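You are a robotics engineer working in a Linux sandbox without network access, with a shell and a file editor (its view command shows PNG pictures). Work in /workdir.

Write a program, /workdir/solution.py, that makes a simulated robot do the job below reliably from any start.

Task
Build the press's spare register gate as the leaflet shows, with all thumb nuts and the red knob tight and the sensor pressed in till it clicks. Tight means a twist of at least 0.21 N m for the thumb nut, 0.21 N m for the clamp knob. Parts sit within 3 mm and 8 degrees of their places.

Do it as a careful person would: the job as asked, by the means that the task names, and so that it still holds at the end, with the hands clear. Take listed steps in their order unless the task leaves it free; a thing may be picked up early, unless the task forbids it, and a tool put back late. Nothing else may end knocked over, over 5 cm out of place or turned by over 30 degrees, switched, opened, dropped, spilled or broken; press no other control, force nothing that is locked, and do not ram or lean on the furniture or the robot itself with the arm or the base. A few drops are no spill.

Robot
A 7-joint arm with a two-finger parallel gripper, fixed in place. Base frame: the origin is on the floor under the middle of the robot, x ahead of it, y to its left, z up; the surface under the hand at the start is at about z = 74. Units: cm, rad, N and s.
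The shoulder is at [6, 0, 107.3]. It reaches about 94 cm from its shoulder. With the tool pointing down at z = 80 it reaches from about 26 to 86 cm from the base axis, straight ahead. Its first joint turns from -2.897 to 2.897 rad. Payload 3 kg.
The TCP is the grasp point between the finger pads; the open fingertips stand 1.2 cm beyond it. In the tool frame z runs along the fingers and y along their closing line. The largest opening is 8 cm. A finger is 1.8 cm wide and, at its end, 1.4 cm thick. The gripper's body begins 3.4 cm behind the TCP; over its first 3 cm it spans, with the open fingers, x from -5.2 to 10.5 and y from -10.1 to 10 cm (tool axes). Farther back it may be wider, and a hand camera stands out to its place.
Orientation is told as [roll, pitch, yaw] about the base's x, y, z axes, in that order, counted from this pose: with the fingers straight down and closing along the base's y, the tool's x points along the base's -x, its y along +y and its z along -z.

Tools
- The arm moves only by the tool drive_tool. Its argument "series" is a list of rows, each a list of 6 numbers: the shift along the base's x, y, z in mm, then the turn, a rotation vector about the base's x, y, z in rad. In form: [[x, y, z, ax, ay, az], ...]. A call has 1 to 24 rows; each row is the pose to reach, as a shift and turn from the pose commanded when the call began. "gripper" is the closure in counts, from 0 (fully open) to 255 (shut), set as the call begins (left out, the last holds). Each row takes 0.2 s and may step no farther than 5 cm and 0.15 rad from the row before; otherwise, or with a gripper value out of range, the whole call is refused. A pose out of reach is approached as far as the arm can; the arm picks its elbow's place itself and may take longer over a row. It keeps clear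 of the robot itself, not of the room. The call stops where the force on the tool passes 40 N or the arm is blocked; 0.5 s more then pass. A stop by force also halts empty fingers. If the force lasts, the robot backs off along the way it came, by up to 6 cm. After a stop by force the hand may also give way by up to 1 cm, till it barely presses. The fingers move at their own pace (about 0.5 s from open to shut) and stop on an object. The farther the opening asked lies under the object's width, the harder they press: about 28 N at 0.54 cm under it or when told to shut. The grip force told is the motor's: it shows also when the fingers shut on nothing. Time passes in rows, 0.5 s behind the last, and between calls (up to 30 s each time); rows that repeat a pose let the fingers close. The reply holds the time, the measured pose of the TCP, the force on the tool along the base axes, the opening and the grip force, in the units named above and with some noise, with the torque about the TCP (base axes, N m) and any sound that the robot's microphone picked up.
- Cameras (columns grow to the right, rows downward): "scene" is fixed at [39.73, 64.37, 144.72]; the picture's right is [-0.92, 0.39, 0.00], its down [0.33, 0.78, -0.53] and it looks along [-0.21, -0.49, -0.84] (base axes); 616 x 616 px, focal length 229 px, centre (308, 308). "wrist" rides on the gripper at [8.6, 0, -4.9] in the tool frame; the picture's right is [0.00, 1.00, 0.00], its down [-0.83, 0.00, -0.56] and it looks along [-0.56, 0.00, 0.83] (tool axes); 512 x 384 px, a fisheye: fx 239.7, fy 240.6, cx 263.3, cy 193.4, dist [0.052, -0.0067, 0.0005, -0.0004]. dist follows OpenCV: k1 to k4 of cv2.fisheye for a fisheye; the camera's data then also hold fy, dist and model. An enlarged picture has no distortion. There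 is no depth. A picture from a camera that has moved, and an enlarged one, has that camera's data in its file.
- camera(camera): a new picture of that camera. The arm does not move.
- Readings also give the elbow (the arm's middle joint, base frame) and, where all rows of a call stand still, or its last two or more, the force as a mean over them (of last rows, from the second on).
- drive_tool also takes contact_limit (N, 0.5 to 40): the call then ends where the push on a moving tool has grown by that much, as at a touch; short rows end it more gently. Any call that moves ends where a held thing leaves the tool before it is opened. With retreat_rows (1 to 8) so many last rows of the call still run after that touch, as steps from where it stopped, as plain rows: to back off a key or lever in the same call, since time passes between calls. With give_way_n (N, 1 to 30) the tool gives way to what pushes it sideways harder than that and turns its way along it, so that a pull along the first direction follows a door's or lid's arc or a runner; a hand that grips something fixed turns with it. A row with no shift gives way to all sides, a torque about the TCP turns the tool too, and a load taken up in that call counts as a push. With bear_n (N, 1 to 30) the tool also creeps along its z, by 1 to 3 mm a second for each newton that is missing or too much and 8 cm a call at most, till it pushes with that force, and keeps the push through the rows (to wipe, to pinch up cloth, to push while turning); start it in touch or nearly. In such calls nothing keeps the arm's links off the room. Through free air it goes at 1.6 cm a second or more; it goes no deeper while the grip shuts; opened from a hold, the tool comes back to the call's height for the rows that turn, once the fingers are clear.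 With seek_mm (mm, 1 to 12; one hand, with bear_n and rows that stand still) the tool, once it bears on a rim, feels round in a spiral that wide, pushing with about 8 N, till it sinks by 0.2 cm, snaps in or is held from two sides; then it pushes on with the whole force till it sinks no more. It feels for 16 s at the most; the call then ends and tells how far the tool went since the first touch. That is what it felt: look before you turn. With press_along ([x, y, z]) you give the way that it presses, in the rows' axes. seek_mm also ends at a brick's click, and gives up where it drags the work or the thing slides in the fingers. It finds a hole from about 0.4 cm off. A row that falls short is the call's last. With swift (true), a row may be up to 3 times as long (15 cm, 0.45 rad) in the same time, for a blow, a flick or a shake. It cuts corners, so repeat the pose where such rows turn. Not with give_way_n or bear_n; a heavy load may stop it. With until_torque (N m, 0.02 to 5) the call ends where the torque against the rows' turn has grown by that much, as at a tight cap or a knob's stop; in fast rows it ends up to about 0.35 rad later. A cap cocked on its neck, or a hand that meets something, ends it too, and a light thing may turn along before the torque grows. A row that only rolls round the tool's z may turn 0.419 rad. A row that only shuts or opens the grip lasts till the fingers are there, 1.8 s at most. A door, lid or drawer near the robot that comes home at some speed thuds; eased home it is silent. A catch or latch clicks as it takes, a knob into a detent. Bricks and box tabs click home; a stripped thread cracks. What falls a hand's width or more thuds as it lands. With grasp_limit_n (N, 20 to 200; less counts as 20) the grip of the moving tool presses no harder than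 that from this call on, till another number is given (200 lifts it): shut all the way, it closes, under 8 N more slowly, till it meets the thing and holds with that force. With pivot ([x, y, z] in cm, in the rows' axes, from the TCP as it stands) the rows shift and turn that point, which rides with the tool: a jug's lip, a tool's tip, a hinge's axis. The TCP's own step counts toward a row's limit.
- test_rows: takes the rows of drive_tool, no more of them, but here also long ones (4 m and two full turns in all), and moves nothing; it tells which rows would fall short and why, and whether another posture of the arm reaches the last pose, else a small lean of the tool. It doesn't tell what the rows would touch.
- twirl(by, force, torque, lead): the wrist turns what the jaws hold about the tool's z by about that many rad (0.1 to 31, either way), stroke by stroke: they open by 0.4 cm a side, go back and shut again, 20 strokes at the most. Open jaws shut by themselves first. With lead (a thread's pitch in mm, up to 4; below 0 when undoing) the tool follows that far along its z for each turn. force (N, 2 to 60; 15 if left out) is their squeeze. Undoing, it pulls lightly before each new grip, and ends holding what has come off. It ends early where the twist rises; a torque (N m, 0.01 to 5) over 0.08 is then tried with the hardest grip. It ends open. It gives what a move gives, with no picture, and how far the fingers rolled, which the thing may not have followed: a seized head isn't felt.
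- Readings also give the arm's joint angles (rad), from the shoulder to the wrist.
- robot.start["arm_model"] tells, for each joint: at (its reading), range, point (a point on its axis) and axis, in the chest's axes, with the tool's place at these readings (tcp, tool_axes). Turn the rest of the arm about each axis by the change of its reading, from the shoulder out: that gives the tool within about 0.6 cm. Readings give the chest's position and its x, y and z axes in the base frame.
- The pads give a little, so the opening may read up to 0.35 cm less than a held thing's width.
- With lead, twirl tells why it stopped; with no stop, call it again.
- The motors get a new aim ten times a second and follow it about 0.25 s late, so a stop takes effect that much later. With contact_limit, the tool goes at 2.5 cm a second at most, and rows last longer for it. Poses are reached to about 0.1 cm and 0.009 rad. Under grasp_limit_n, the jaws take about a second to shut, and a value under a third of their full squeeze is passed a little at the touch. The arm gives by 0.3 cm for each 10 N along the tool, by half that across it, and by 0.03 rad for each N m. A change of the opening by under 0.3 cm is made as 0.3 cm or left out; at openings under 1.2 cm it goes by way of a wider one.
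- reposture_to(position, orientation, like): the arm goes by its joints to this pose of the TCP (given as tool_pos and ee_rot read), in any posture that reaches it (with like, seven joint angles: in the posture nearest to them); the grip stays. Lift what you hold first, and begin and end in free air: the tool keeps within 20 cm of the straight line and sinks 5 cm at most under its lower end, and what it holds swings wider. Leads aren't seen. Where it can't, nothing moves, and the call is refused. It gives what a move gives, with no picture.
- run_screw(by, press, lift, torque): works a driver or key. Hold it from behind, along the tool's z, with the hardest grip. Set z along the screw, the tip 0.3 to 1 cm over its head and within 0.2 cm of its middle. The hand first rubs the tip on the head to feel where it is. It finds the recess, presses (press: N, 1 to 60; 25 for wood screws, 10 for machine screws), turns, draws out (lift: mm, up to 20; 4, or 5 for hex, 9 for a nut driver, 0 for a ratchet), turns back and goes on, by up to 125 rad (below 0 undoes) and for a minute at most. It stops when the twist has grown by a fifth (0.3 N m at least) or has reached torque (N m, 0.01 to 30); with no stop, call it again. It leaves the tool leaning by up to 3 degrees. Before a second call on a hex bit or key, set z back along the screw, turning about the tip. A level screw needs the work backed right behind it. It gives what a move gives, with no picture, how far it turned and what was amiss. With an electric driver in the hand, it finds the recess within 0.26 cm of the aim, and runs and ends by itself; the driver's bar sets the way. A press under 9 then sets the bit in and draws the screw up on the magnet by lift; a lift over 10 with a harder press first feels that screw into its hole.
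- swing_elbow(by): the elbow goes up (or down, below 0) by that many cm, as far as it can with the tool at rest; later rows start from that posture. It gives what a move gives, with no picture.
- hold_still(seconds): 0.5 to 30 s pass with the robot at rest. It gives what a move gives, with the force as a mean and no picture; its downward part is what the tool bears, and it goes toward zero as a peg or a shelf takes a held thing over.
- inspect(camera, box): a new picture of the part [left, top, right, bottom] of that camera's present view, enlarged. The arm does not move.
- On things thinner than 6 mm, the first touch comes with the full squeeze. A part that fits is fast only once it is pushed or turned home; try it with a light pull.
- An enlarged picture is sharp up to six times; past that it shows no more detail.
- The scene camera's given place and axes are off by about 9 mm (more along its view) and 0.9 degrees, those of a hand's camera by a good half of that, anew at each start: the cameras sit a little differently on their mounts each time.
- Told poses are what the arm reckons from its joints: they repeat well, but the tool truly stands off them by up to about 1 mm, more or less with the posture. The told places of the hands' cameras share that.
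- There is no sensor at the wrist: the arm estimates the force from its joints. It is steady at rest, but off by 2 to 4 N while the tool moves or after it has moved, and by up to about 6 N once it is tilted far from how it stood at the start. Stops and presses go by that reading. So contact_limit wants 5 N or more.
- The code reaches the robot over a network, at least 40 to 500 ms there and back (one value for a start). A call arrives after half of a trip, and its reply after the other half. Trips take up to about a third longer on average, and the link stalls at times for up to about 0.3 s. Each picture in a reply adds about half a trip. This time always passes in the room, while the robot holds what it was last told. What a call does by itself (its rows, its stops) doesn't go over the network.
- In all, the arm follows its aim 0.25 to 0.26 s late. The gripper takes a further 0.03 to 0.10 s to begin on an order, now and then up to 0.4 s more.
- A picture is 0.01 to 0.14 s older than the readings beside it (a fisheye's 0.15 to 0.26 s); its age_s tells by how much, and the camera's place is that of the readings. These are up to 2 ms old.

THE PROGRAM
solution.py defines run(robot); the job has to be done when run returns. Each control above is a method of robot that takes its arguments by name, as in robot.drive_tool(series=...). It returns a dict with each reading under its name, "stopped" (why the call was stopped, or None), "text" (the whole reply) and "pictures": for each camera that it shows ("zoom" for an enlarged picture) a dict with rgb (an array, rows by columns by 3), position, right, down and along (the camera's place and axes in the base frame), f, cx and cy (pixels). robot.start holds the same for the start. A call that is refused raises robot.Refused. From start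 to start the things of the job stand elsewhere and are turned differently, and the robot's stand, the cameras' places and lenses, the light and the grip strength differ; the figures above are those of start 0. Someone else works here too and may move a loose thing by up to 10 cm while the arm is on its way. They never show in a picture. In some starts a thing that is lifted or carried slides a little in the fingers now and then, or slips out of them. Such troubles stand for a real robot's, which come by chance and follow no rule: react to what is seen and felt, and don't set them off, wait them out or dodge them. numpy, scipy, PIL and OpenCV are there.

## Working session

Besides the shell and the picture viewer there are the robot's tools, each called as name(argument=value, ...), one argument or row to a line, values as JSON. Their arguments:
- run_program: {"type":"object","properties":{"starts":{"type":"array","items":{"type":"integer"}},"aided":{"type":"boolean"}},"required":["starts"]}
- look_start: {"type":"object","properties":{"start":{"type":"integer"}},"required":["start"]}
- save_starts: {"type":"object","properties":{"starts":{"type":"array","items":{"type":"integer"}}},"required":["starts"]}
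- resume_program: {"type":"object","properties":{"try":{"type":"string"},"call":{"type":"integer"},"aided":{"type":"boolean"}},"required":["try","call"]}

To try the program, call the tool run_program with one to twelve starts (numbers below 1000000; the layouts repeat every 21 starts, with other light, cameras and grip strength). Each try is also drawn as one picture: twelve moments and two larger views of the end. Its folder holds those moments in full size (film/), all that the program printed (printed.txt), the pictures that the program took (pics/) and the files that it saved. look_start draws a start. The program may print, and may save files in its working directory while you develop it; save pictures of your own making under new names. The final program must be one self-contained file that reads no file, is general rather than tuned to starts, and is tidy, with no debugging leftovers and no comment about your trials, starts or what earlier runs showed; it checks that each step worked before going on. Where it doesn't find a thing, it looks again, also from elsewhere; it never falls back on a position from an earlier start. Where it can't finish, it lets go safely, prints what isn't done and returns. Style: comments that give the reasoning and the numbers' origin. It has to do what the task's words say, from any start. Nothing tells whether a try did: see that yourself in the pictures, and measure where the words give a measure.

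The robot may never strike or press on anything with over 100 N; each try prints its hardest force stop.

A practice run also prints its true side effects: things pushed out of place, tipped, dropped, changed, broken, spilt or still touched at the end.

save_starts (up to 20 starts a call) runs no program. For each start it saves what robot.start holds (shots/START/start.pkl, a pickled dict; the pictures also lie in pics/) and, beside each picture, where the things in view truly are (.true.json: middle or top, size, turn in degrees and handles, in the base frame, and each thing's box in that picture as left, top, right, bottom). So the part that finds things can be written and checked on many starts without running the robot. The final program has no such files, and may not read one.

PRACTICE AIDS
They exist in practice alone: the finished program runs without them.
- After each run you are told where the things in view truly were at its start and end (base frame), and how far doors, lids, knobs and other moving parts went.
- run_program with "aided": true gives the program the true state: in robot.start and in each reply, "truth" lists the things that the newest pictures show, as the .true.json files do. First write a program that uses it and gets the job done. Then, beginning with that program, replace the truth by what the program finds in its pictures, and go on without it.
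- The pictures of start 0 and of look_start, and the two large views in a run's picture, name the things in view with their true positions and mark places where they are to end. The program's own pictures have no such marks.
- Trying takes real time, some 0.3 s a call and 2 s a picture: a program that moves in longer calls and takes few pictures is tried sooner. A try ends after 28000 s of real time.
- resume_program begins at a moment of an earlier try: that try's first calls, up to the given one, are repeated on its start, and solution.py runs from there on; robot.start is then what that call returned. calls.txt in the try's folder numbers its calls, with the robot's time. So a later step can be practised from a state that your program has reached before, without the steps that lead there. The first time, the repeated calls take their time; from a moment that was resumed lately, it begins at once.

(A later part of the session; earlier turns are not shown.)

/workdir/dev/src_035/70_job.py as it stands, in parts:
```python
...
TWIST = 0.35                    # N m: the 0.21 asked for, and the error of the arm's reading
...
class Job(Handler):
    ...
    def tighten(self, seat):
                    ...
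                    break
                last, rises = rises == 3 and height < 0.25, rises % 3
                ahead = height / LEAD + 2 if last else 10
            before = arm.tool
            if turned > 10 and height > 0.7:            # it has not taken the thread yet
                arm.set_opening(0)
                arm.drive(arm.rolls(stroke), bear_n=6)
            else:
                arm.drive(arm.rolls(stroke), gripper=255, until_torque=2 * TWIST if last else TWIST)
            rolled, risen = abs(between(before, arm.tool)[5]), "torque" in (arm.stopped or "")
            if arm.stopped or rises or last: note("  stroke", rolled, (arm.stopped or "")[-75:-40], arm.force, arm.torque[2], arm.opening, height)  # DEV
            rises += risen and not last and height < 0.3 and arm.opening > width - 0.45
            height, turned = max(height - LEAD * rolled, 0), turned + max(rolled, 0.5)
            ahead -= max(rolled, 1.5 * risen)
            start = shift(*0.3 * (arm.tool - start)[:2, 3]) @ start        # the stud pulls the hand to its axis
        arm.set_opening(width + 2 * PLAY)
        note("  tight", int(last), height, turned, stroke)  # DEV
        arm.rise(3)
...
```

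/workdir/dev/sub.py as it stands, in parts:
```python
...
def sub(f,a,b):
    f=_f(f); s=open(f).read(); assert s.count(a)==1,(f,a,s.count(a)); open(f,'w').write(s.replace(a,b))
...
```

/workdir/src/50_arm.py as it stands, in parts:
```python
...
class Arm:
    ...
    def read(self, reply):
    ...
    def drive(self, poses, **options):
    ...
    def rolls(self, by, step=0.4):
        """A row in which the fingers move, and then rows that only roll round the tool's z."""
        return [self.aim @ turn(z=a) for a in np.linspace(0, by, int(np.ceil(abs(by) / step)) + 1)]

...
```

```bash
cd /workdir && python - <<'EOF'
exec(open('dev/sub.py').read())
sub('70','''                arm.drive(arm.rolls(stroke), gripper=255, until_torque=2 * TWIST if last else TWIST)
''','''                # Slipping pads may catch on the nut's rim; the contact limit then ends the stroke gently.
                arm.drive(arm.rolls(stroke), gripper=255, until_torque=2 * TWIST if last else TWIST, contact_limit=18)
''')
EOF
cat src/25_models.py src/27_seats.py src/30_vision.py
```

```text
# ---------------------------------------------------------------- the things of the job
# All sizes were measured by fitting these outlines to enlarged pictures from several sides.
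# The gate's frame: origin on the bench midway between the towers, x from the feed table
# (front) to the rear table, y to the left.
SIDES = (1, -1)


def span(side, a, b):
    return sorted((side * a, side * b))


def tower_top(s):
    """The T-shaped opening: a 1.8 cm pocket for the block and a 1.3 cm slot for the shafts."""
    half = [(0.65, 9.5), (0.65, 10.0), (0.9, 10.0), (0.9, 11.8)]
    path = [(x, s * y, 7.2) for x, y in half] + [(-x, s * y, 7.2) for x, y in half[::-1]]
    return list(zip(path, path[1:]))


BASE = Shape(
    boxes=[(-12.5, 9.1, -15, 15, 0, 0.6), (-12.5, -3.1, -14, 14, 0.6, 3.6), (3.5, 9.1, -14, 14, 0.6, 2.0)]
    + [(-1.5, 1.5, *span(s, 9.5, 14), 0.6, 7.2) for s in SIDES],
    rods=[(-10.3, -11.4, 0.3, 3.6, 6.3), (-5.9, -11.4, 0.28, 3.6, 5.0),
          (-9.5, 11.4, 0.28, 3.6, 4.9), (-6.7, 11.4, 0.28, 3.6, 4.9)]
    + [r for s in SIDES for r in ((6.7, s * 10.8, 0.3, 2.0, 4.6), (0, s * 13.1, 0.7, 7.2, 10.9),
                                  (0, s * 13.1, 0.3, 10.9, 13.3))],
    lines=[((-12.5, y, 3.6), (-3.1, y, 3.6)) for y in (-6.2, -3.8, 3.8, 6.2)] + tower_top(1) + tower_top(-1),
    hidden=[(-2.9, -0.5, *span(s, 15, 17.4), 0, 0.75) for s in SIDES])


UPRIGHT, FLIPPED, ON_SIDE, ON_END = np.eye(4), turn(x=np.pi), turn(x=np.pi / 2), turn(y=np.pi / 2)


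class Kind:
    """A sort of thing: its shape, its colour and the ways it can rest.

    colour is the mean and the spread of its tones against the bench's (see Picture.tones).
    spins is how often it looks the same in a turn about its own z; 0 stands for round.
    """

    def __init__(self, name, shape, colour, spins, rests=(UPRIGHT,)):
        self.name, self.shape, self.spins = name, shape, spins
        self.colour = np.array(colour, float).reshape(2, 3)
        self.cores = [Shape(boxes=[box]) for box in shape.boxes] or [Shape(rods=shape.rods[:1])]    # of that colour
        self.rests = []                 # each with its middle over the origin and its foot at z = 0
        for rest in rests:
            pts = apply(rest, shape.skin(0.5))
            self.rests.append(shift(*-(pts.min(0) + pts.max(0))[:2] / 2, -pts[:, 2].min()) @ rest)
        self.bench_rests = list(self.rests)

    def yaws(self, rest, step):
        """The turns about the vertical that look different in that rest, `step` cm apart at its ends."""
        if abs(rest[2, 2]) > 0.9:
            period = 2 * np.pi / self.spins if self.spins else 0
        else:
            period = 2 * np.pi if self in (SENSOR, BLOCK, LEAFLET) else np.pi
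        n = max(1, int(np.ceil(period * self.shape.size / step)))
        return np.arange(n) * period / n

    def likeness(self, tones):
        return np.exp(-0.5 * (((tones - self.colour[0]) / self.colour[1]) ** 4).sum(-1))


STEEL = (0.2, -0.03, -0.13, 1.0, 0.16, 0.07)
WOOD = (0.0, -0.72, -0.05, 0.8, 0.28, 0.1)
LONG = 10                               # bars and rollers measure over 20 cm, the other parts under 9
SLOTS = (-6, -2, 2, 6)
ROLLER = Shape(rods=[(0, 0, 1.2, -8, 8), (0, 0, 0.6, 8, 11.6), (0, 0, 0.6, -11.6, -8)])

BAR = Kind("head stop bar", Shape(
    boxes=[(-12.4, 12.4, -1.4, 1.4, 0, 1.4)], rings=[(s * 10.8, 0, 1.4, 0.44) for s in SIDES],
    lines=[l for x in SLOTS for l in rectangle(x - 1.04, x + 1.04, -0.44, 0.44, 1.4)]), STEEL, 2, (UPRIGHT, ON_SIDE))
FINGER = Kind("stop finger", Shape(boxes=[(-1, 1, -0.4, 0.4, 0, 4)], bevel=0.08), (-1.1, -0.4, -0.08, 0.65, 0.65, 0.15), 2,
              (UPRIGHT, ON_SIDE, ON_END))         # black, but its sides mirror the wood
NUT = Kind("thumb nut", Shape(rods=[(0, 0, 1.3, 0.4, 1.6), (0, 0, 0.75, 0, 0.4)], rings=[(0, 0, 1.6, 0.47)]),
           (-0.6, -0.03, -0.13, 1.3, 0.2, 0.08), 0, (UPRIGHT, ON_SIDE, FLIPPED))
DRIVE = Kind("drive roller", ROLLER, (-0.15, -1.42, -0.03, 0.7, 0.35, 0.15), 0, (ON_END,))
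PINCH = Kind("pinch roller", ROLLER, (-1.0, -0.06, -0.12, 0.6, 0.25, 0.1), 0, (ON_END,))
BLOCK = Kind("bearing block", Shape(boxes=[(-0.84, 0.84, -0.84, 0.84, 0, 3.4)], rods=[(0, 0, 0.3, 3.4, 4.3)],
                                    hidden=[(-0.15, 0.15, -0.15, 0.15, 4.3, 4.5)], bevel=0.08),
             (0, -0.45, 0.02, 0.9, 0.28, 0.15), 4, (UPRIGHT, ON_SIDE))
SPRING = Kind("pinch spring", Shape(rods=[(0, 0, 0.8, 0, 2.0)], rings=[(0, 0, 2.0, 0.39)]),
              (-0.3, 0.8, -0.17, 0.9, 0.5, 0.15), 0, (UPRIGHT, ON_SIDE))
BRIDGE = Kind("bridge bar", Shape(
    boxes=[(-14.6, 14.6, -1.2, 1.2, 0, 1.2), (-1.35, 1.35, 1.2, 5.2, 0, 1.2)],
    rings=[(s * 13.1, 0, 1.2, 0.46) for s in SIDES] + [(0, 3.8, 1.2, 0.68)]), (0.2, -1.05, 0.17, 0.8, 0.45, 0.15), 1)
SENSOR = Kind("sheet sensor", Shape(rods=[(0, 0, 1.1, 3.0, 5.38), (0, 0, 0.54, 0.05, 3.0)], hidden=[(-0.2, 0.2, -0.2, 0.2, 5.38, 5.55)]),
              (0, -1.5, 0.35, 0.8, 0.55, 0.25), 0, (ON_END, FLIPPED))
PAD = Kind("jogger pad", Shape(boxes=[(-2.5, 2.5, -0.9, 0.9, 0, 2.2)], rings=[(s * 1.4, 0, 2.2, 0.35) for s in SIDES],
                               bevel=0.08), STEEL, 2, (UPRIGHT, ON_SIDE, ON_END))
GUIDE = Kind("side guide", Shape(boxes=[(-3.8, 3.8, -1.18, 1.18, 0, 1.4)], rings=[(s * 2.2, 0, 1.4, 0.38) for s in SIDES],
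                                 bevel=0.08), STEEL, 2, (UPRIGHT, ON_SIDE))
KNOB = Kind("clamp knob", Shape(rods=[(0, 0, 1.5, 0.48, 1.6), (0, 0, 0.75, 0, 0.48)], rings=[(0, 0, 1.6, 0.405)]),
            (-0.3, -1.0, -0.5, 0.9, 0.45, 0.22), 0, (UPRIGHT, ON_SIDE, FLIPPED))

RACK = Kind("rack", Shape(
    boxes=[(-11, 11, -5, 5, 0, 1.8)], rings=[(-7, 2.8, 1.8, 0.67)],
    lines=[l for x in (2.8, 8.4) for l in rectangle(x - 0.93, x + 0.93, 1.87, 3.73, 1.8)]), WOOD, 1)
RACK_SEATS = [shift(x, -2.8, 0.6) for x in (-8.4, -2.8, 2.8, 8.4)]
CRADLE = Kind("cradle", Shape(
    boxes=[(-11, 11, -5, 5, 0, 0.6)]
    + [(*span(s, 9.6, 11), *y, 0.6, 3.0) for s in SIDES for y in ((-5, -3.65), (-2.35, 2.35), (3.65, 5))]), WOOD, 2)
CRADLE.cores = CRADLE.cores[:1]
for roller in DRIVE, PINCH:
    roller.rests.insert(0, shift(z=2.6) @ ON_END)       # in the cradle's notches
# An A3 board that leans back at 60 degrees, its lower edge 0.7 cm over the bench.
LEAFLET = Kind("leaflet", Shape(boxes=[(0, 29.7, -21, 21, -0.4, 0)], slack=0.8), (0.4, -0.12, -0.1, 0.6, 0.16, 0.07), 1)
LEAFLET.rests = [shift(z=0.7) @ turn(y=-np.pi / 3)]
LEAFLET.cores = [Shape(boxes=[(0, 4, -21, 21, -0.4, 0)])]    # seen from above, only its foot lies where it seems to
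STAND = Kind("stand", Shape(boxes=[(0, 20, -21.3, 21.3, -1, 0.4)], slack=0.3), STEEL, 1)      # the plate under it
GATE = Kind("base", BASE, STEEL, 1)
FIXTURES = (GATE, RACK, CRADLE)


# ---------------------------------------------------------------- the hand, in the tool's frame
# From the task's figures, and from side views in the scene camera.
DOWN = np.diag([-1.0, 1, -1, 1])        # the tool's pose at zero roll, pitch and yaw
CAMERA = shift(8.6, 0, -4.9)            # its axes: right, down, along
CAMERA[:3, :3] = np.array([(0, 1, 0), (-0.8267, 0, -0.5627), (-0.5627, 0, 0.8267)]).T
PALM = [(-2.1, 2.1, -10.2, 10.2, -5.5, -3.4), (-3.0, 3.0, -10.4, 10.4, -11, -5.5), (-5.2, -2.5, -2, 2, -8.4, -4.5),
        (7.2, 11.1, -1.7, 1.7, -8.3, -4.7), (3, 8, -0.6, 0.6, -10, -7)]          # the last two: camera and bracket
WRIST = Shape(boxes=[(-6, 8, -9, 9, -15.5, -10)], rods=[(0, 0, 14, -28, -15.5)])


def finger_boxes(opening):
    h = opening / 2
    return [box for s in SIDES for box in ((-0.9, 0.9, *span(s, h, h + 1.4), -0.7, 1.2),
                                           (-1.0, 1.0, *span(s, h + 0.6, h + 2.1), -1.4, -0.7),
                                           (-1.05, 1.05, *span(s, h + 1.2, h + 2.75), -3.4, -1.4))]


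@functools.cache
def hand_shape(opening):
    """As much of the hand as its camera can see."""
    return Shape(hidden=finger_boxes(opening) + PALM[:1], slack=0.15)


@functools.cache
def hand_points(opening):
    """Points on the hand, close enough that no stud fits between those that come near one."""
    palm = Shape(boxes=PALM)
    near = palm.skin(0.55)
    return np.vstack([Shape(boxes=finger_boxes(opening)).skin(0.5), near[near[:, 2] > -6.2] + (0, 0, 0.2),
                      palm.skin(1.6), WRIST.skin(4.0)])


# ---------------------------------------------------------------- the leaflet's steps
# Each seat: its name, the part, the seat of what carries it (None for the base), the part's pose
# on that, and how far over its seat the part can first touch a stud or a rim.
Seat = collections.namedtuple("Seat", "name kind on pose entry")
ACROSS = turn(z=np.pi / 2)
SIDE_NAMES = ((1, "left"), (-1, "right"))
SEATS = (
    [Seat("head stop bar", BAR, None, shift(6.7, 0, 2.0) @ ACROSS, 2.6)]
    + [Seat(f"{name} bar nut", NUT, None, shift(6.7, s * 10.8, 3.4), 1.2) for s, name in SIDE_NAMES]
    + [Seat(f"stop finger {k + 1}", FINGER, "head stop bar", shift(x), 1.4) for k, x in enumerate(SLOTS)]
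    + [Seat("drive roller", DRIVE, None, shift(z=2.4) @ ON_SIDE, 5.4),
       Seat("pinch roller", PINCH, None, shift(z=4.8) @ ON_SIDE, 3.0)]
    + [Seat(f"{name} block", BLOCK, None, shift(0, s * 10.9, 5.4), 1.8) for s, name in SIDE_NAMES]
    + [Seat(f"{name} spring", SPRING, f"{name} block", shift(z=3.4), 1.2) for _, name in SIDE_NAMES]
    + [Seat("bridge bar", BRIDGE, None, shift(z=10.9) @ ACROSS, 2.4)]
    + [Seat(f"{name} bridge nut", NUT, None, shift(0, s * 13.1, 12.1), 1.2) for s, name in SIDE_NAMES]
    + [Seat("sheet sensor", SENSOR, "bridge bar", shift(0, 3.8, -1.8), 3.0),
       Seat("jogger pad", PAD, None, shift(-8.1, 11.4, 3.6), 1.3),
       Seat("side guide", GUIDE, None, shift(-8.1, -11.4, 3.6), 2.7),
       Seat("clamp knob", KNOB, None, shift(-10.3, -11.4, 5.0), 1.3)])
SCREWED = (NUT, KNOB)
COUNTS = collections.Counter(seat.kind for seat in SEATS)


# ---------------------------------------------------------------- pictures
class Picture:
    """A picture with its camera.  `mount` is the error of the `told` camera pose, in its own axes."""

    def __init__(self, data, told, mount):
        self.rgb, self.told = data["rgb"], told
        self.height, self.width = self.rgb.shape[:2]
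        self.f = np.array([data["f"], data.get("fy", data["f"])])
        self.centre = np.array([data["cx"], data["cy"]]) - 0.5
        self.dist = data["dist"] if data.get("model") == "fisheye" else None
        self.set_mount(mount)
        # The root evens out the grain between light and dark areas.
        self.soft = cv2.GaussianBlur(np.sqrt(self.rgb.astype(np.float32)), (0, 0), 0.8)
        self.grain = np.median(norm(self.soft[::3, 1:] - self.soft[::3, :-1], axis=2))
        self.hand = []                  # (shape, pose) of the fingers
        self.free = np.ones((self.height, self.width), np.float32)      # 0 on edges that are accounted for
        self.maps = {}

    def set_mount(self, mount):
        self.pose = self.told @ mount
        self.eye = self.pose[:3, 3]

    def project(self, pts, pose=None):
        q = apply(inv(self.pose if pose is None else pose), pts)
        if self.dist is None:
            return q[..., :2] / np.maximum(q[..., 2:], 1e-3) * self.f + self.centre
        return fisheye(q, self.dist) * self.f + self.centre

    def inside(self, px, margin=0):
        ok = ((px >= margin) & (px <= np.array([self.width, self.height]) - 1 - margin)).all(-1)
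        if self.dist is not None:
            ok &= norm(px - self.centre, axis=-1) < LENS_RADIUS
        return ok

    def sample(self, image, px):
        px = px.astype(np.float32)
        return cv2.remap(image, px[..., 0], px[..., 1], cv2.INTER_LINEAR, borderMode=cv2.BORDER_REPLICATE)

    def ground(self, px, height):
        """Where the ray through a pixel meets that height."""
        xy = (np.asarray(px, float) - self.centre) / self.f
        if self.dist is not None:
            xy = cv2.fisheye.undistortPoints(xy.reshape(1, 1, 2), np.eye(3), np.array(self.dist)).ravel()
        ray = self.pose[:3, :3] @ (*xy, 1)
        return self.eye + ray * (height - self.eye[2]) / min(ray[2], -1e-3)

    def scale(self, point):
        """Pixels per cm at that point."""
        return self.f[0] / norm(point - self.eye)


def fisheye(q, k):
    r = np.maximum(np.hypot(q[..., 0], q[..., 1]), 1e-9)
    a = np.arctan2(r, q[..., 2])
    return q[..., :2] * (a * (1 + k[0] * a ** 2 + k[1] * a ** 4 + k[2] * a ** 6 + k[3] * a ** 8) / r)[..., None]


def tones(soft):
    """Log brightness, blueness and greenness: light and colour cast only add constants to these."""
    r, g, b = np.moveaxis(2 * np.log(soft + 0.7), -1, 0)
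    return np.stack([(r + g + b) / 3, b - r, g - (r + b) / 2], -1)


# ---------------------------------------------------------------- fitting outlines to edges
WINDOWS = (0.35, 0.2, 0.1, 0.1)         # cm; how far each round of a fit looks for the edges


def in_sight(pic, pts, blockers, margin=4):
    """Which of the points are in the picture and behind nothing."""
    keep = pic.inside(pic.project(pts), margin) & (apply(inv(pic.pose), pts)[:, 2] > 1)
    rays = pts - pic.eye
    rays /= norm(rays, axis=1, keepdims=True)
    for shape, pose in list(blockers) + pic.hand:
        near = keep & (norm(np.cross(rays, apply(pose, shape.middle) - pic.eye), axis=1) < shape.size / 2 + 0.5)
        if near.any():
            back = inv(pose)
            keep[near] = ~shape.hides(apply(back, pts[near]), apply(back, pic.eye), shape.slack)
    return keep


def visible_outline(pic, shape, pose, blockers, step):
    """The outline's points and tangents (own frame) that this picture can show."""
    pts, tans = shape.outline(apply(inv(pose), pic.eye), step)
    keep = in_sight(pic, apply(pose, pts), blockers)
    return pts[keep], tans[keep]


def normals(pic, pose, pts, tans):
    px = pic.project(apply(pose, pts))
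    along = pic.project(apply(pose, pts + 0.01 * tans)) - px
    along /= norm(along, axis=1, keepdims=True) + 1e-9
    return px, along, np.c_[-along[:, 1], along[:, 0]]


def nearest_edges(pic, px, along, across, window):
    """For each point, the offset (px) and weight of the best edge across the outline."""
    pitch = max(0.5, window / 16)
    steps = np.arange(-window - 2 * pitch, window + 2.01 * pitch, pitch)
    rays = px[:, None] + across[:, None] * steps[:, None]
    before, after = (pic.sample(pic.soft, rays + s * along[:, None]) + pic.sample(pic.soft, rays + 3 * s * along[:, None])
                     for s in SIDES)
    profile = (before + after) / 4
    slope = norm(profile[:, 2:] - profile[:, :-2], axis=2) / (2 * pitch)
    askew = norm(before - after, axis=2)[:, 2:-2] / 8          # the slope along the outline
    a, b, c, steps = slope[:, :-2], slope[:, 1:-1], slope[:, 2:], steps[2:-2]
    peak = (b >= a) & (b > c) & (b > max(0.12, 1.5 * pic.grain)) & (b > 2 * askew)
    peak &= pic.sample(pic.free, rays[:, 2:-2]) > 0.5
    merit = np.where(peak, np.minimum(b, 0.8) * np.exp(-1.4 * (steps / window) ** 2), 0)
    k = merit.argmax(1)
    a, b, c = (v[np.arange(len(k)), k] for v in (a, b, c))
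    offset = steps[k] + 0.5 * pitch * (a - c) / np.minimum(a - 2 * b + c, -1e-6)
    return offset, np.where(merit.max(1) > 0, np.minimum(b / 0.6, 1), 0)


def frame_at(shape, pose, axes):
    frame = np.eye(4) if axes is None else axes.copy()
    frame[:3, 3] = apply(pose, shape.middle)
    return frame


def fit(shape, pose, pics, sigma, windows, blockers=(), axes=None, start=(0,) * 6):
    """Moves a shape till its outline lies on the pictures' edges.

    sigma is the doubt in the given pose: shifts and turns about the shape's middle in `axes`
    (the robot's if None); the search begins `start` away from it.  windows are the search widths
    in cm, one for each round.
    Returns the pose and the share of the outline that lies on an edge.
    """
    frame = frame_at(shape, pose, axes)
    local = inv(frame) @ pose
    sigma = np.maximum(sigma, 1e-5)
    x, support = np.array(start, float), 0.0
    for width in windows:
        now = frame @ nudge(x) @ local
        rows = []
        for pic in pics:
            scale = pic.scale(frame[:3, 3])
            pts, tans = visible_outline(pic, shape, now, blockers, max(4 / scale, shape.size / 150))
            if len(pts) < 6:
                continue
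            px, along, across = normals(pic, now, pts, tans)
            window = max(2.5, width * scale)
            offset, weight = nearest_edges(pic, px, along, across, window)
            slopes = [((pic.project(apply(frame @ nudge(x + d) @ local, pts)) - px) * across).sum(1) / 1e-4
                      for d in 1e-4 * np.eye(6)]
            # An edge is placed to about half a pixel, and never better than its bevel of 0.15 mm.
            noise = np.hypot(0.5, 0.015 * scale)
            rows.append(np.c_[np.array(slopes).T / noise, offset / noise, weight,
                              np.full(len(pts), max(1.2, window / noise / 3))])
        if not rows:
            return pose, 0.0
        rows = np.vstack(rows)
        J, offset, weight, spread = rows[:, :6], rows[:, 6], rows[:, 7], rows[:, 8]
        step = np.zeros(6)
        for _ in range(6):
            # Neighbours on one edge err alike, so ten of them count as one measurement.
            w = 0.1 * weight / (1 + ((offset - J @ step) / spread) ** 2) ** 2
            step = np.linalg.solve(J.T @ (J * w[:, None]) + np.diag(sigma ** -2.0), J.T @ (w * offset) - x / sigma ** 2)
        x = x + step
        support = np.mean(np.minimum(2 * weight, 1) * (np.abs(offset - J @ step) < 2.5))
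    return frame @ nudge(x) @ local, support


def edge_maps(pic, shrink, border):
    """Edge strength for eight directions in the picture made smaller, spread by a pixel, with an empty border."""
    if (shrink, border) not in pic.maps:
        small, free = (cv2.resize(image, None, fx=1 / shrink, fy=1 / shrink, interpolation=cv2.INTER_AREA)
                       for image in (pic.soft, pic.free))
        gx, gy = (cv2.Sobel(small, -1, *d, scale=1 / 8) for d in ((1, 0), (0, 1)))
        power = [norm(gx * np.cos(a) + gy * np.sin(a), axis=2) for a in np.arange(8) * np.pi / 8]
        clear = [free * np.tanh(np.maximum(power[k] - 1.5 * power[(k + 4) % 8] - 0.05, 0) / 0.4) for k in range(8)]
        pic.maps[shrink, border] = np.array([np.pad(cv2.GaussianBlur(c, (0, 0), 0.6), border) for c in clear], np.float32)
    return pic.maps[shrink, border]


def directions(across):
    return np.round(np.arctan2(across[:, 1], across[:, 0]) / (np.pi / 8)).astype(int) % 8


def votes_round(pic, shape, pose, blockers, shrink, r):
    """How well the outline suits the edges at each shift of up to r pixels of the smaller picture."""
    pts, tans = visible_outline(pic, shape, pose, blockers, shape.size / 22)
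    if len(pts) < 12:
        return np.zeros((2 * r + 1, 2 * r + 1))
    px, _, across = normals(pic, pose, pts, tans)
    at, maps = np.round((px + 0.5) / shrink - 0.5).astype(int) + 1, edge_maps(pic, shrink, r + 1)
    votes = sum(maps[k, v:v + 2 * r + 1, u:u + 2 * r + 1] for k, (u, v) in zip(directions(across), at))
    return votes / (len(pts) + 10)


def search(shape, poses, pic, reach, blockers=(), cell=0.12):
    """Slides the outline of each pose over the picture, up to `reach` cm; the best come first."""
    scale = pic.scale(apply(poses[0], shape.middle))
    shrink = max(1, int(round(scale * cell)))
    r = int(np.ceil(reach * scale / shrink))
    found = []
    for pose in poses:
        votes = votes_round(pic, shape, pose, blockers, shrink, r)
        if votes.any():
            v, u = np.unravel_index(votes.argmax(), votes.shape)
            middle = apply(pose, shape.middle)
            there = pic.ground(pic.project(middle) + shrink * np.array([u - r, v - r]), middle[2])
            found.append((votes[v, u], shift(*there - middle) @ pose))
    return sorted(found, key=lambda f: -f[0])


def unlike(shape, A, B):
    """How far the shape at one pose stands out of itself at the other."""
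    return shape.distance(apply(inv(B) @ A, shape.skin(max(1.0, shape.size / 10)))).max()


def tumble(shape, pose, pics, reach, blockers):
    """Poses at any tilt, up to `reach` cm from the given one, that suit all the pictures; the best come first.

    Random turns are tried on coarse edge maps, and then turns near the best of them on finer ones.
    """
    rng, middle = np.random.default_rng(0), apply(pose, shape.middle)
    turns = Rotation.from_matrix(pose[:3, :3])
    turns = Rotation.concatenate([Rotation.random(700, rng),
                                  Rotation.from_rotvec(rng.normal(0, 1.5 / shape.size, (200, 3))) * turns])
    for cell in (0.25, 0.18, 0.12):
        ticks = np.arange(-reach, reach, cell)
        grid = middle + np.stack(np.meshgrid(ticks, ticks, ticks), -1).reshape(-1, 3)
        poses, lookups = np.tile(np.eye(4), (len(turns), 1, 1)), []
        poses[:, :3, :3], poses[:, :3, 3] = turns.as_matrix(), middle - turns.apply(shape.middle)
        for pic in pics:
            shrink = max(1, int(round(cell * pic.scale(middle))))
            at = np.round((pic.project(grid) - pic.project(middle)) / shrink).astype(int)
            r = np.abs(at).max()
            lookups.append((pic, shrink, r, (at + r) @ (1, 2 * r + 1)))
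        found = []
        for T in poses:
            votes = sum(votes_round(pic, shape, T, blockers, shrink, r).take(at) for pic, shrink, r, at in lookups)
            found.append((votes.max(), shift(*grid[votes.argmax()] - middle) @ T))
        best = []
        for _, T in sorted(found, key=lambda f: -f[0]):
            if len(best) < 20 and all(unlike(shape, T, other) > 2 * cell for other in best):
                best.append(T)
        best = np.array(best)
        turns = Rotation.from_matrix(np.repeat(best[:, :3, :3], 10, 0))
        turns = Rotation.from_rotvec(rng.normal(0, 2 * cell / shape.size, (len(turns), 3))) * turns
    return best


def votes_after(moves, frame, shape, pose, pics, blockers):
    """How well the outline suits the edges after each of these moves, which are given in that frame."""
    turns, votes = Rotation.from_rotvec(moves[:, 3:]).as_matrix().transpose(0, 2, 1), np.zeros(len(moves))
    for pic in pics:
        pts, tans = visible_outline(pic, shape, pose, blockers, shape.size / 25)
        shrink = max(1, int(round(0.1 * pic.scale(frame[:3, 3]))))
        maps = edge_maps(pic, shrink, 1)
        px = pic.project(apply(frame, apply(inv(frame) @ pose, pts) @ turns + moves[:, None, :3]))
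        u, v = np.moveaxis(np.clip((px + 0.5) / shrink + 1, 0, np.array(maps.shape[:0:-1]) - 1).astype(int), -1, 0)
        votes += maps[directions(normals(pic, pose, pts, tans)[2]), v, u].sum(1)
    return votes


def slid(shape, pose, pics, blockers):
    """A long thing's sides fit wherever it is slid along them; this is the pose at which its ends and holes fit too."""
    moves = np.outer(np.arange(-11, 11, 0.08), np.eye(6)[(shape.high - shape.low).argmax()])
    return pose @ nudge(moves[votes_after(moves, pose, shape, pose, pics, blockers).argmax()])


def refit(shape, pose, pics, sigma, spread, blockers=(), axes=None):
    """Like fit, for a thing that may have moved: where it fits poorly, poses up to `spread` away are tried too."""
    windows = (0.3, 0.2, 0.1, 0.06, 0.06)
    best = fit(shape, pose, pics, sigma, windows, blockers, axes)
    if best[1] > 0.85:
        return best
    frame = frame_at(shape, pose, axes)
    step = np.maximum(np.repeat((0.12, 0.3 / shape.size), 3), np.array(spread) / 10)
    ticks = [d * np.arange(-int(s / d), int(s / d) + 1) for s, d in zip(spread, step)]
    grid = np.stack(np.meshgrid(*ticks), -1).reshape(-1, 6)
    votes = votes_after(grid, frame, shape, pose, pics, blockers)
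    # The farther the move, the better it has to fit to be believed.
    doubt = np.maximum(sigma, np.array(spread) / 2)
    votes *= 1 - 0.08 * norm(grid / (doubt + 1e-5), axis=1)
    need = best[1] + 0.05
    for _ in range(4):
        k = votes.argmax()
        votes[(np.abs(grid - grid[k]) < 2.5 * step).all(1)] = -1
        other, support = fit(shape, pose, pics, doubt, windows, blockers, axes, grid[k])
        move = inv(frame) @ other @ inv(pose) @ frame
        merit = support - 0.08 * norm(np.r_[move[:3, 3], rotvec(move)] / (doubt + 1e-5))
        if merit > need:
            best, need = (other, support), merit
    return best
```

```bash
cd /workdir && cat src/35_calib.py src/40_scene.py
```

```text
# ---------------------------------------------------------------- the base and the camera's mount
FLAT = np.array([1, 1, 0.05, 0.002, 0.002, 0.1])      # doubt in the pose of a thing that lies on a known top


def spot_base(pic):
    """Rough poses of the base from the two blue belts on its feed table, the likeliest first."""
    cell = 0.5
    xs, ys = (np.arange(c - 60, c + 60, cell) for c in pic.eye[:2])
    px = pic.project(np.stack(np.broadcast_arrays(xs[None], ys[:, None], BENCH + 3.6), -1))
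    seen = pic.inside(px)
    top = tones(pic.sample(pic.soft, px))[..., 1:]
    blue, green = np.moveaxis(np.where(seen[..., None], top, np.median(top[seen], 0)).astype(np.float32), -1, 0)
    k = np.arange(-32, 33) * cell
    found = []
    for yaw in np.radians(np.arange(0, 360, 6)):
        x = k[None] * np.cos(yaw) + k[:, None] * np.sin(yaw) - 7.8
        y = np.abs(k[:, None] * np.cos(yaw) - k[None] * np.sin(yaw))
        grey = (x > -12.3) & (x < 6) & (y < np.where(x < -3.3, 12, 8))
        belt = grey & (x < -3.1) & (y > 3.8) & (y < 6.2)
        share = belt.sum() / grey.sum()
        mean = (grey / grey.sum()).astype(np.float32)
        contrast = cv2.filter2D(blue, -1, (belt / belt.sum() - mean).astype(np.float32))
        spread = sum(cv2.filter2D(c * c, -1, mean) - cv2.filter2D(c, -1, mean) ** 2 for c in (blue, green))
        match = contrast * np.sqrt(share / (1 - share) / (np.maximum(spread, 0) + 0.03 ** 2))
        i, j = np.unravel_index(match.argmax(), match.shape)
        found.append((match[i, j], shift(xs[j], ys[i], BENCH) @ turn(z=yaw) @ shift(x=7.8)))
    found.sort(key=lambda f: -f[0])
    fits = [fit(BASE, pose, [pic], FLAT, (1.0, 0.7, 0.5, 0.3)) for match, pose in found[:8] if match > 0.5]
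    return sorted(fits, key=lambda f: -f[1])


def calibrate(pics, base):
    """The error of the camera's mount, and the base's pose, from pictures with the hand turned differently.

    The base stands still, so whatever makes it seem to move from picture to picture is the mount's error.
    Returns the mount, the base's pose and the remaining misfit in pixels.
    """
    def errors(x):
        return [(pic.project(apply(base @ nudge(x[6:]), pts), pic.told @ nudge(x[:6])) - px).ravel() / np.sqrt(len(pts))
                for pic, pts, px in views]

    def misfit(x, weights):
        # The pictures, the mount's stated error, a level base, and the bench's height to the arm's accuracy.
        return np.concatenate([w * e for w, e in zip(weights, errors(x))]
                              + [x[:3] / 0.6, x[3:6] / 0.012, x[9:11] / 0.002, [((base @ nudge(x[6:]))[2, 3] - BENCH) / 0.1]])

    x = np.zeros(12)
    for first in (True, False, False):          # each round starts the outlines nearer to their edges
        views = []
        for pic in pics:
            pic.set_mount(nudge(x[:6]))
            starts = [base @ nudge(x[6:])]
            if first:
                turned = [base @ turn(z=a) for a in np.radians((-3, -1.5, 0, 1.5, 3))]
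                starts = [pose for _, pose in search(BASE, turned, pic, 3.0, cell=0.2)[:2]]
            fits = [fit(BASE, pose, [pic], np.array([1, 1, 1, 0.02, 0.02, 0.03]), (0.6, 0.4, 0.3, 0.2, 0.1, 0.1))
                    for pose in starts]
            pose, support = max(fits, key=lambda f: f[1], default=(None, 0))
            if support > 0.5:
                pts = visible_outline(pic, BASE, pose, (), 1.5)[0]
                views.append((pic, pts, pic.project(apply(pose, pts))))
        if len(views) < len(pics) - 1:
            return np.eye(4), base, np.inf
        off = np.zeros(len(views))
        for _ in range(4):              # pictures agree to about 0.4 px; one that is far off counts for less
            weights = 3 / (1 + np.maximum(off / 0.6 - 1, 0) ** 2 * 4)
            x = least_squares(misfit, x, x_scale=[1, 1, 1, 0.03, 0.03, 0.03] * 2, args=(weights,)).x
            off = np.array([norm(e) for e in errors(x)])
    for pic in pics:
        pic.set_mount(nudge(x[:6]))
    return nudge(x[:6]), base @ nudge(x[6:]), np.median(off)


# ---------------------------------------------------------------- what lies where
class Thing:
    def __init__(self, kind, pose):
        self.kind, self.shape, self.pose = kind, kind.shape, pose
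        self.seated = False             # built into the gate
        self.studied = False            # measured from three sides where it lies

    @property
    def middle(self):
        return apply(self.pose, self.shape.middle)


class TopView:
    """The bench from straight above, pieced together from the steepest picture of each spot."""
    CELL = 0.25

    def __init__(self, pics, low, high, level):
        self.xs, self.ys = (np.arange(a, b, self.CELL) for a, b in zip(low, high))
        self.grid = np.stack(np.broadcast_arrays(self.xs[None], self.ys[:, None], level), -1)
        self.tones = np.full(self.grid.shape, 9.0, np.float32)          # like nothing
        self.source = np.full(self.grid.shape[:2], -1)
        self.pics = pics
        best = np.zeros(self.grid.shape[:2])
        for k, pic in enumerate(pics):
            steep = (pic.eye[2] - level) / norm(self.grid - pic.eye, axis=2)
            use = steep > np.maximum(best, 0.4)
            use[use] = in_sight(pic, self.grid[use], (), 1)
            self.tones[use] = tones(pic.sample(pic.soft, pic.project(self.grid)))[use]
            best[use], self.source[use] = steep[use], k

    def within(self, outline):
        """The cells inside a convex outline."""
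        corners = np.round((outline - self.grid[0, 0, :2]) / self.CELL).astype(np.int32)
        return cv2.fillConvexPoly(np.zeros(self.source.shape, np.uint8), corners, 1) > 0

    def shows(self, thing, blockers):
        """Whether a thing lies within the view, and most of it in sight."""
        pts = apply(thing.pose, thing.shape.skin(1.5))
        inside = (pts[:, :2] > self.grid[0, 0, :2]) & (pts[:, :2] < self.grid[-1, -1, :2])
        return inside.all(1).mean() > 0.5 and np.any([in_sight(pic, pts, blockers) for pic in self.pics], 0).mean() > 0.5

    def covered(self, thing):
        """The cells in which that thing shows."""
        out = np.zeros(self.source.shape, bool)
        near = norm(self.grid - thing.middle, axis=2) < thing.shape.size + 1
        back = inv(thing.pose)
        for k, pic in enumerate(self.pics):
            use = near & (self.source == k)
            if use.any():
                below = self.grid[use] + (self.grid[use] - pic.eye) * 0.1
                out[use] = thing.shape.hides(apply(back, below), apply(back, pic.eye), 0.1)
        return out

    def peaks(self, like, where, kind, rest, yaws, count):
        """The places and turns at which the kind's footprint covers its colour best."""
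        n = int((kind.shape.size / 2 + 1.5) / self.CELL)
        k = np.arange(-n, n + 1) * self.CELL
        under = np.stack(np.broadcast_arrays(k[None], k[:, None], -1.0), -1).reshape(-1, 3)
        under, above = apply(inv(rest), under), apply(inv(rest), (0, 0, 1e4))
        inner, outer = (np.any([solid.hides(under, above, grow) for solid in kind.cores], 0) for grow in (0, 0.8))
        rim = outer & ~inner
        stamp = (inner / inner.sum() - 0.85 * rim / rim.sum()).reshape(len(k), -1).astype(np.float32)
        best, turns = np.full(like.shape, -1.0), np.zeros(like.shape)
        for yaw in yaws:
            turned = cv2.warpAffine(stamp, cv2.getRotationMatrix2D((n, n), -np.degrees(yaw), 1), stamp.shape)
            match = cv2.filter2D(like, -1, turned, borderType=cv2.BORDER_CONSTANT)
            turns[match > best] = yaw
            best = np.maximum(best, match)
        best *= where
        found = []
        while len(found) < count and best.max() > 0.08:
            i, j = np.unravel_index(best.argmax(), best.shape)
            found.append((self.xs[j], self.ys[i], turns[i, j]))
            best[np.hypot(self.xs[None] - self.xs[j], self.ys[:, None] - self.ys[i]) < 1.5 + 0.08 * kind.shape.size] = 0
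        return found


class Scene:
    """All that is known to be on the bench."""

    def __init__(self, base, pics):
        self.base = Thing(GATE, base)
        self.things = [self.base]
        self.bench = base[2, 3]
        self.clutter = np.zeros((0, 3))         # points on things that are no part of the job
        self.outline = None                     # of the bench top
        self.ghosts = []                        # finds that a closer look did not bear out
        self.misses = []                        # tool poses at which a grasp failed
        # Round the base most of the ground is bare, and greener than anything that lies on it.
        view = TopView(pics, base[:2, 3] - 30, base[:2, 3] + 30, self.bench)
        ground = view.tones[(view.source >= 0) & ~view.covered(self.base)]
        self.bench_tone = np.median(ground[ground[:, 2] > np.percentile(ground[:, 2], 85) - 0.04], 0)

    def of(self, kind):
        return [t for t in self.things if t.kind is kind]

    def loose(self, kinds=COUNTS):
        return [t for t in self.things if t.kind in kinds and not t.seated]

    def missing(self, *kinds):
        return sum(COUNTS[kind] - len(self.of(kind)) for kind in kinds)

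    def on_base(self, thing):
        x, y, _ = apply(inv(self.base.pose), thing.middle)
        return BASE.low[0] < x < BASE.high[0] and abs(y) < 15

    def blockers(self, *but):
        return [(t.shape, t.pose) for t in self.things if t not in but]

    def level(self, x, y):
        """The height of what a thing would rest on there."""
        z = np.arange(0.05, 13, 0.1)
        column = np.c_[x + 0 * z, y + 0 * z, self.bench + z]
        inside = sum(t.shape.distance(apply(inv(t.pose), column)) < 0
                     for t in self.things if t.kind in FIXTURES or t.seated)
        return self.bench + (z[inside > 0].max() + 0.05 if inside.any() else 0)

    def likeness(self, kind, shades):
        """How well these tones suit the kind.  Brass that mirrors a lamp burns out to white."""
        glare = (kind in (BLOCK, BRIDGE)) & (np.abs(shades[..., 0] - 5.6) < 0.1)
        return np.maximum(kind.likeness(shades - self.bench_tone), 0.7 * glare)

    def colour_match(self, kind, pose, pics, blockers):
        """How much of the thing shows in its colour; of several boxes, the worst counts."""
        shares = []
        for solid in kind.cores:
            pts = solid.skin(max(0.4, solid.size / 25))
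            inner = apply(pose, pts + 0.25 * (solid.middle - pts))
            samples = [np.zeros(3)]
            for pic in pics:
                seen = in_sight(pic, apply(pose, pts), blockers) & ~kind.shape.hides(pts, apply(inv(pose), pic.eye))
                if seen.any():
                    shades = tones(pic.sample(pic.soft, pic.project(inner[seen])[None]))[0]
                    samples.append(self.likeness(kind, shades))
            shares.append(np.concatenate(samples).mean())
        return min(shares)

    def hidden(self, thing, tool):
        """How much of a thing's upper half the others hide from the camera, with the tool at that pose."""
        pts, eye = apply(thing.pose, thing.shape.skin(max(0.5, thing.shape.size / 12))), (tool @ CAMERA)[:3, 3]
        pts = pts[pts[:, 2] >= thing.middle[2]]
        return np.any([shape.hides(apply(inv(pose), pts), apply(inv(pose), eye))
                       for shape, pose in self.blockers(thing)], 0).mean()

    def merit(self, kind, pose, support, pics, blockers):
        """From 0 to 1: how well a fitted pose suits the edges and the colour, and whether enough of it shows."""
        pts = apply(pose, kind.shape.skin(max(1.0, kind.shape.size / 10)))
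        seen = np.any([in_sight(pic, pts, blockers) for pic in pics], 0).mean()
        if kind is BLOCK:               # its sides mirror the ground, so a fifth of its edges never show
            support /= 0.8
        return support * min(1, self.colour_match(kind, pose, pics, blockers) / 0.55) * min(1, seen / 0.5)

    def locate(self, kind, pose, pics, reach, blockers, swing=0.0):
        """The best pose within `reach` and `swing` of the given one, and its merit."""
        pts = apply(pose, kind.shape.skin(max(1.0, kind.shape.size / 10)))
        shown = [in_sight(pic, pts, blockers).sum() * np.sqrt(pic.scale(pts.mean(0))) for pic in pics]
        pics = [pics[k] for k in np.argsort(shown)[::-1][:4] if shown[k] > 0.3 * max(shown)]
        if not pics:
            return pose, 0.0
        middle = shift(*apply(pose, kind.shape.middle))
        steps = int(swing * kind.shape.size / 0.5)
        turns = [middle @ turn(z=a) @ inv(middle) @ pose for a in np.linspace(-swing, swing, 2 * steps + 1) * (steps > 0)]
        fits = [fit(kind.shape, start, pics, FLAT, WINDOWS, blockers)
                for _, start in search(kind.shape, turns, pics[0], reach, blockers)[:2]]
        if kind.shape.size > LONG:
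            fits += [fit(kind.shape, slid(kind.shape, T, pics, blockers), pics, FLAT, WINDOWS, blockers) for T, _ in fits[:1]]
        pose, support = max(fits, key=lambda f: f[1], default=(pose, 0.0))
        return pose, self.merit(kind, pose, support, pics, blockers)

    def mask(self, pics, *but):
        """Blanks out the edges of the known things, so that no other thing is fitted to them."""
        for pic, thing in itertools.product(pics, [t for t in self.things if t not in but]):
            scale = pic.scale(thing.middle)
            pts = visible_outline(pic, thing.shape, thing.pose, self.blockers(thing, *but), 3 / scale)[0]
            for u, v in np.round(pic.project(apply(thing.pose, pts))).astype(int):
                cv2.circle(pic.free, (u, v), max(2, int(0.12 * scale)), 0, -1)
            pic.maps = {}

    def settled(self, kind, pose):
        """The pose made level on the nearest face, and set on what is under it if it is within 3 mm of that."""
        faces = np.vstack([np.eye(3), -np.eye(3)])
        if not kind.spins:
            faces[0] = unit(pose[2, :3] * (1, 1, 0) + 1e-9)
        up = pose[:3, :3] @ faces[(faces @ pose[2, :3]).argmax()]
        middle = shift(*apply(pose, kind.shape.middle))
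        pose = middle @ turn(*unit(np.cross(up, (0, 0, 1)) + 1e-9) * np.arccos(min(up[2], 1))) @ inv(middle) @ pose
        gap = apply(pose, kind.shape.skin(0.5))[:, 2].min() - self.level(*middle[:2, 3])
        return shift(z=-gap * (abs(gap) < 0.3)) @ pose

    def study(self, thing, pics):
        """Like locate, for a thing that may have fallen and lie any way up, in pictures from several sides."""
        kind, shape, blockers = thing.kind, thing.shape, self.blockers(thing)

        def judge(start, sigma):
            pose, support = fit(shape, start, pics, sigma, WINDOWS, blockers)
            skin = apply(pose, shape.skin(0.5))
            # Some of it may be in a socket or round a stud, but none of it in the bench.
            inside = np.any([other.distance(apply(inv(T), skin)) < -0.2 for other, T in blockers], 0).mean()
            possible = inside < 0.45 and skin[:, 2].min() > self.bench - 0.25
            return pose, possible * self.merit(kind, pose, support, pics, blockers)

        self.mask(pics, thing)
        starts = [thing.pose, *tumble(shape, thing.pose, pics, 2.2, blockers)]
        if shape.size > LONG:
            starts += [slid(shape, start, pics, blockers) for start in starts]
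        free = max((judge(start, np.repeat((0.3, 0.15), 3)) for start in starts), key=lambda f: f[1])
        flat = judge(self.settled(kind, free[0]), FLAT)
        note("  study", free[1], flat[1], between(free[0], flat[0]))  # DEV
        return flat if flat[1] > free[1] - 0.05 else free           # lying flat is by far the likelier

    def clearance(self, shape, pose, others):
        """How far a shape is from the bench and the others; below zero where it cuts into one."""
        skin = apply(pose, np.vstack([shape.skin(0.5), shape.solids[0].mean(1)]))
        return min(skin[:, 2].min() - self.bench, *(s.distance(apply(inv(p), skin)).min() for s, p in others))

    def racked(self, pics):
        """As find, for the rack's slots.  Fingers show poorly there, so their being in a slot counts for much."""
        poses = [rack.pose @ seat for rack in self.of(RACK) for seat in RACK_SEATS]
        poses = [pose for pose in poses if all(norm((t.pose - pose)[:3, 3]) > 1 for t in self.of(FINGER))]
        found = [self.locate(FINGER, pose, pics, 0.4, self.blockers()) for pose in poses]
        return sorted([(merit + 0.35, pose) for pose, merit in found if merit > 0.2], key=lambda f: -f[0])

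    def find(self, kind, view, count, rests):
        """Places at which a thing of that kind may lie that is not yet known, as (merit, pose), the best first."""
        like = self.likeness(kind, view.tones).astype(np.float32)
        for thing in self.things:
            # Something may lie on the base, the rack or the cradle; where it has their colour, it comes last.
            alike = min(1, 3 * kind.likeness(thing.kind.colour[0])) if thing.kind in FIXTURES else np.inf
            like[view.covered(thing)] *= max(0, 1 - 0.75 * alike)
        found, where = self.racked(view.pics) if kind is FINGER else [], view.within(self.outline)
        for rest in rests:
            yaws = kind.yaws(rest, 1.5)
            swing = 0.0 if len(yaws) == 1 else yaws[1] * (2 if kind.shape.size < 8 else 1)
            if kind is LEAFLET:         # it faces the worker, as the base does; the floor's edges do not
                yaws = yaws[np.abs(wrap(yaws - yaw_of(self.base.pose))) < 0.7]
            for x, y, yaw in view.peaks(like, where, kind, rest, yaws, count + 4):
                level = self.level(x, y) if kind.shape.size < LONG else self.bench
                for way in (0, np.pi) if kind is RACK else (0,):
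                    pose, merit = self.locate(kind, shift(x, y, level) @ turn(z=yaw + way) @ rest, view.pics, 1.5,
                                              self.blockers(), swing)
                    # One that seems to cut into something is either false or leans on it.
                    found.append((merit * (1 if self.clearance(kind.shape, pose, self.blockers()) > -0.35 else 0.5), pose))
        best = []
        for merit, pose in sorted(found, key=lambda f: -f[0]):
            ghost = any(g.kind is kind and norm(g.middle - apply(pose, kind.shape.middle)) < 1.5 for g in self.ghosts)
            if not ghost and (not best or self.clearance(kind.shape, pose, [(kind.shape, p) for _, p in best]) > -0.35):
                best.append((merit, pose))
        return best[:count]

    def add(self, kind, pose, pics):
        """Notes a thing, and what belongs with it."""
        self.things.append(Thing(kind, pose))
        if kind is LEAFLET:
            self.things.append(Thing(STAND, pose @ inv(kind.rests[0])))
        if kind is RACK:
            self.things += [Thing(FINGER, finger) for _, finger in self.racked(pics)[:self.missing(FINGER)]]
        if kind is PINCH and not self.of(CRADLE):
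            under = shift(*pose[:2, 3], self.bench) @ turn(z=np.arctan2(pose[1, 2], pose[0, 2]))
            tries = [self.locate(CRADLE, under @ shift(y=3 * s), pics, 0.3, self.blockers()) for s in SIDES]
            self.things.append(Thing(CRADLE, max(tries, key=lambda t: t[1])[0]))

    def disbelieve(self, thing, pose):
        """Forgets a thing, and keeps the next searches off the pose at which it seemed to be."""
        self.things.remove(thing)
        self.ghosts.append(Thing(thing.kind, pose))

    def recheck(self, view):
        """Forgets the things that this view shows to be gone; returns the parts of which it leaves a doubt."""
        doubted = []
        for thing in self.loose() + self.of(RACK) + self.of(CRADLE):
            if not thing.studied and view.shows(thing, self.blockers(thing)):
                merit = self.locate(thing.kind, thing.pose, view.pics, 0.5, self.blockers(thing), 0.1)[1]
                if merit < 0.3: note("gone", thing.kind.name, merit)  # DEV
                if 0.1 < merit < 0.3 and thing.kind in COUNTS:
                    doubted.append(thing)
                elif merit < 0.3:
                    self.things.remove(thing)
        return doubted

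    def discover(self, view):
        """Notes the things that this view clearly shows lying as usual; returns the new parts."""
        known = self.loose()
        # Large and boldly coloured things come first, and then no longer mislead the search for the others.
        for kind in (LEAFLET, RACK, DRIVE, PINCH, BRIDGE, BAR, GUIDE, PAD, SENSOR, KNOB, SPRING, BLOCK, NUT, FINGER):
            missing = (COUNTS[kind] or 1) - len(self.of(kind))
            if missing > 0:
                for merit, pose in self.find(kind, view, missing, kind.rests[:1]):
                    if merit > (0.55 if COUNTS[kind] else 0.35):
                        note("found", kind.name, (inv(self.base.pose) @ pose)[:3, 3], pose[2, :3], merit)  # DEV
                        self.add(kind, pose, view.pics)
        return [thing for thing in self.loose() if thing not in known]

    def map_clutter(self, view):
        """Notes what is neither bench nor a known thing, and takes it to be 1 cm high."""
        known = np.any([view.covered(t) for t in self.things], 0).astype(np.uint8)
        odd = view.within(self.outline) & (np.abs(view.tones - self.bench_tone) > (1.2, 0.2, 0.09)).any(-1)
        odd &= (view.source >= 0) & (cv2.dilate(known, np.ones((7, 7))) == 0)
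        stale = ((self.clutter[:, :2] > view.grid[0, 0, :2]) & (self.clutter[:, :2] < view.grid[-1, -1, :2])).all(1)
        self.clutter = np.vstack([self.clutter[~stale], view.grid[cv2.erode(odd.astype(np.uint8), np.ones((2, 2))) > 0]])

    def map_bench(self, view):
        """Notes the outline of all that is bench-coloured."""
        green = (np.abs(view.tones - self.bench_tone) < (0.8, 0.12, 0.05)).all(-1).astype(np.uint8)
        hull = cv2.convexHull(cv2.findNonZero(cv2.erode(green, np.ones((5, 5)))))
        self.outline = view.grid[0, 0, :2] + hull[:, 0] * view.CELL

    def inland(self, point):
        """How far a point lies inside the bench's edge."""
        return cv2.pointPolygonTest(self.outline.astype(np.float32), tuple(map(float, point[:2])), True)


class Relief:
    """The heights of all that is on the bench round a point.  What clears it can always rise straight up."""
    CELLS = 400

    def __init__(self, scene, centre, cell, margins, but=()):
        self.cell, self.margins = cell, margins
        self.low = centre[:2] - cell * self.CELLS / 2
        heights = np.full((self.CELLS, self.CELLS), scene.bench, np.float32)
        near = [t for t in scene.things if t not in but and norm(t.middle - centre) < t.shape.size / 2 + 0.7 * cell * self.CELLS]
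        for pts in [apply(t.pose, t.shape.skin(cell)) for t in near]:
            np.maximum.at(heights, self.cells(pts), pts[:, 2])
        for dx, dy in itertools.product((0, 0.12), repeat=2):
            np.maximum.at(heights, self.cells(scene.clutter + (dx, dy, 0)), scene.clutter[:, 2])
        heights = cv2.morphologyEx(heights, cv2.MORPH_CLOSE, np.ones((3, 3)))
        heights[[0, -1]] = heights[:, [0, -1]] = scene.bench        # what lay outside has piled up on the border
        self.widened = []
        for n in np.round(np.array(margins) / cell).astype(int):
            k = np.arange(-n, n + 1)
            self.widened.append(cv2.dilate(heights, (np.hypot(k[None], k[:, None]) < n + 0.5).astype(np.uint8)))

    def cells(self, pts):
        ij = np.clip(((pts[..., :2] - self.low) / self.cell).astype(int), 0, self.CELLS - 1)
        return ij[..., 0], ij[..., 1]

    def gaps(self, poses, pts):
        """For each margin and pose: the least height of the points over the relief widened by that margin."""
        world = pts @ poses[:, :3, :3].transpose(0, 2, 1) + poses[:, None, :3, 3]
        cells = self.cells(world)
        return np.array([(world[..., 2] - heights[cells]).min(1) for heights in self.widened])
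```

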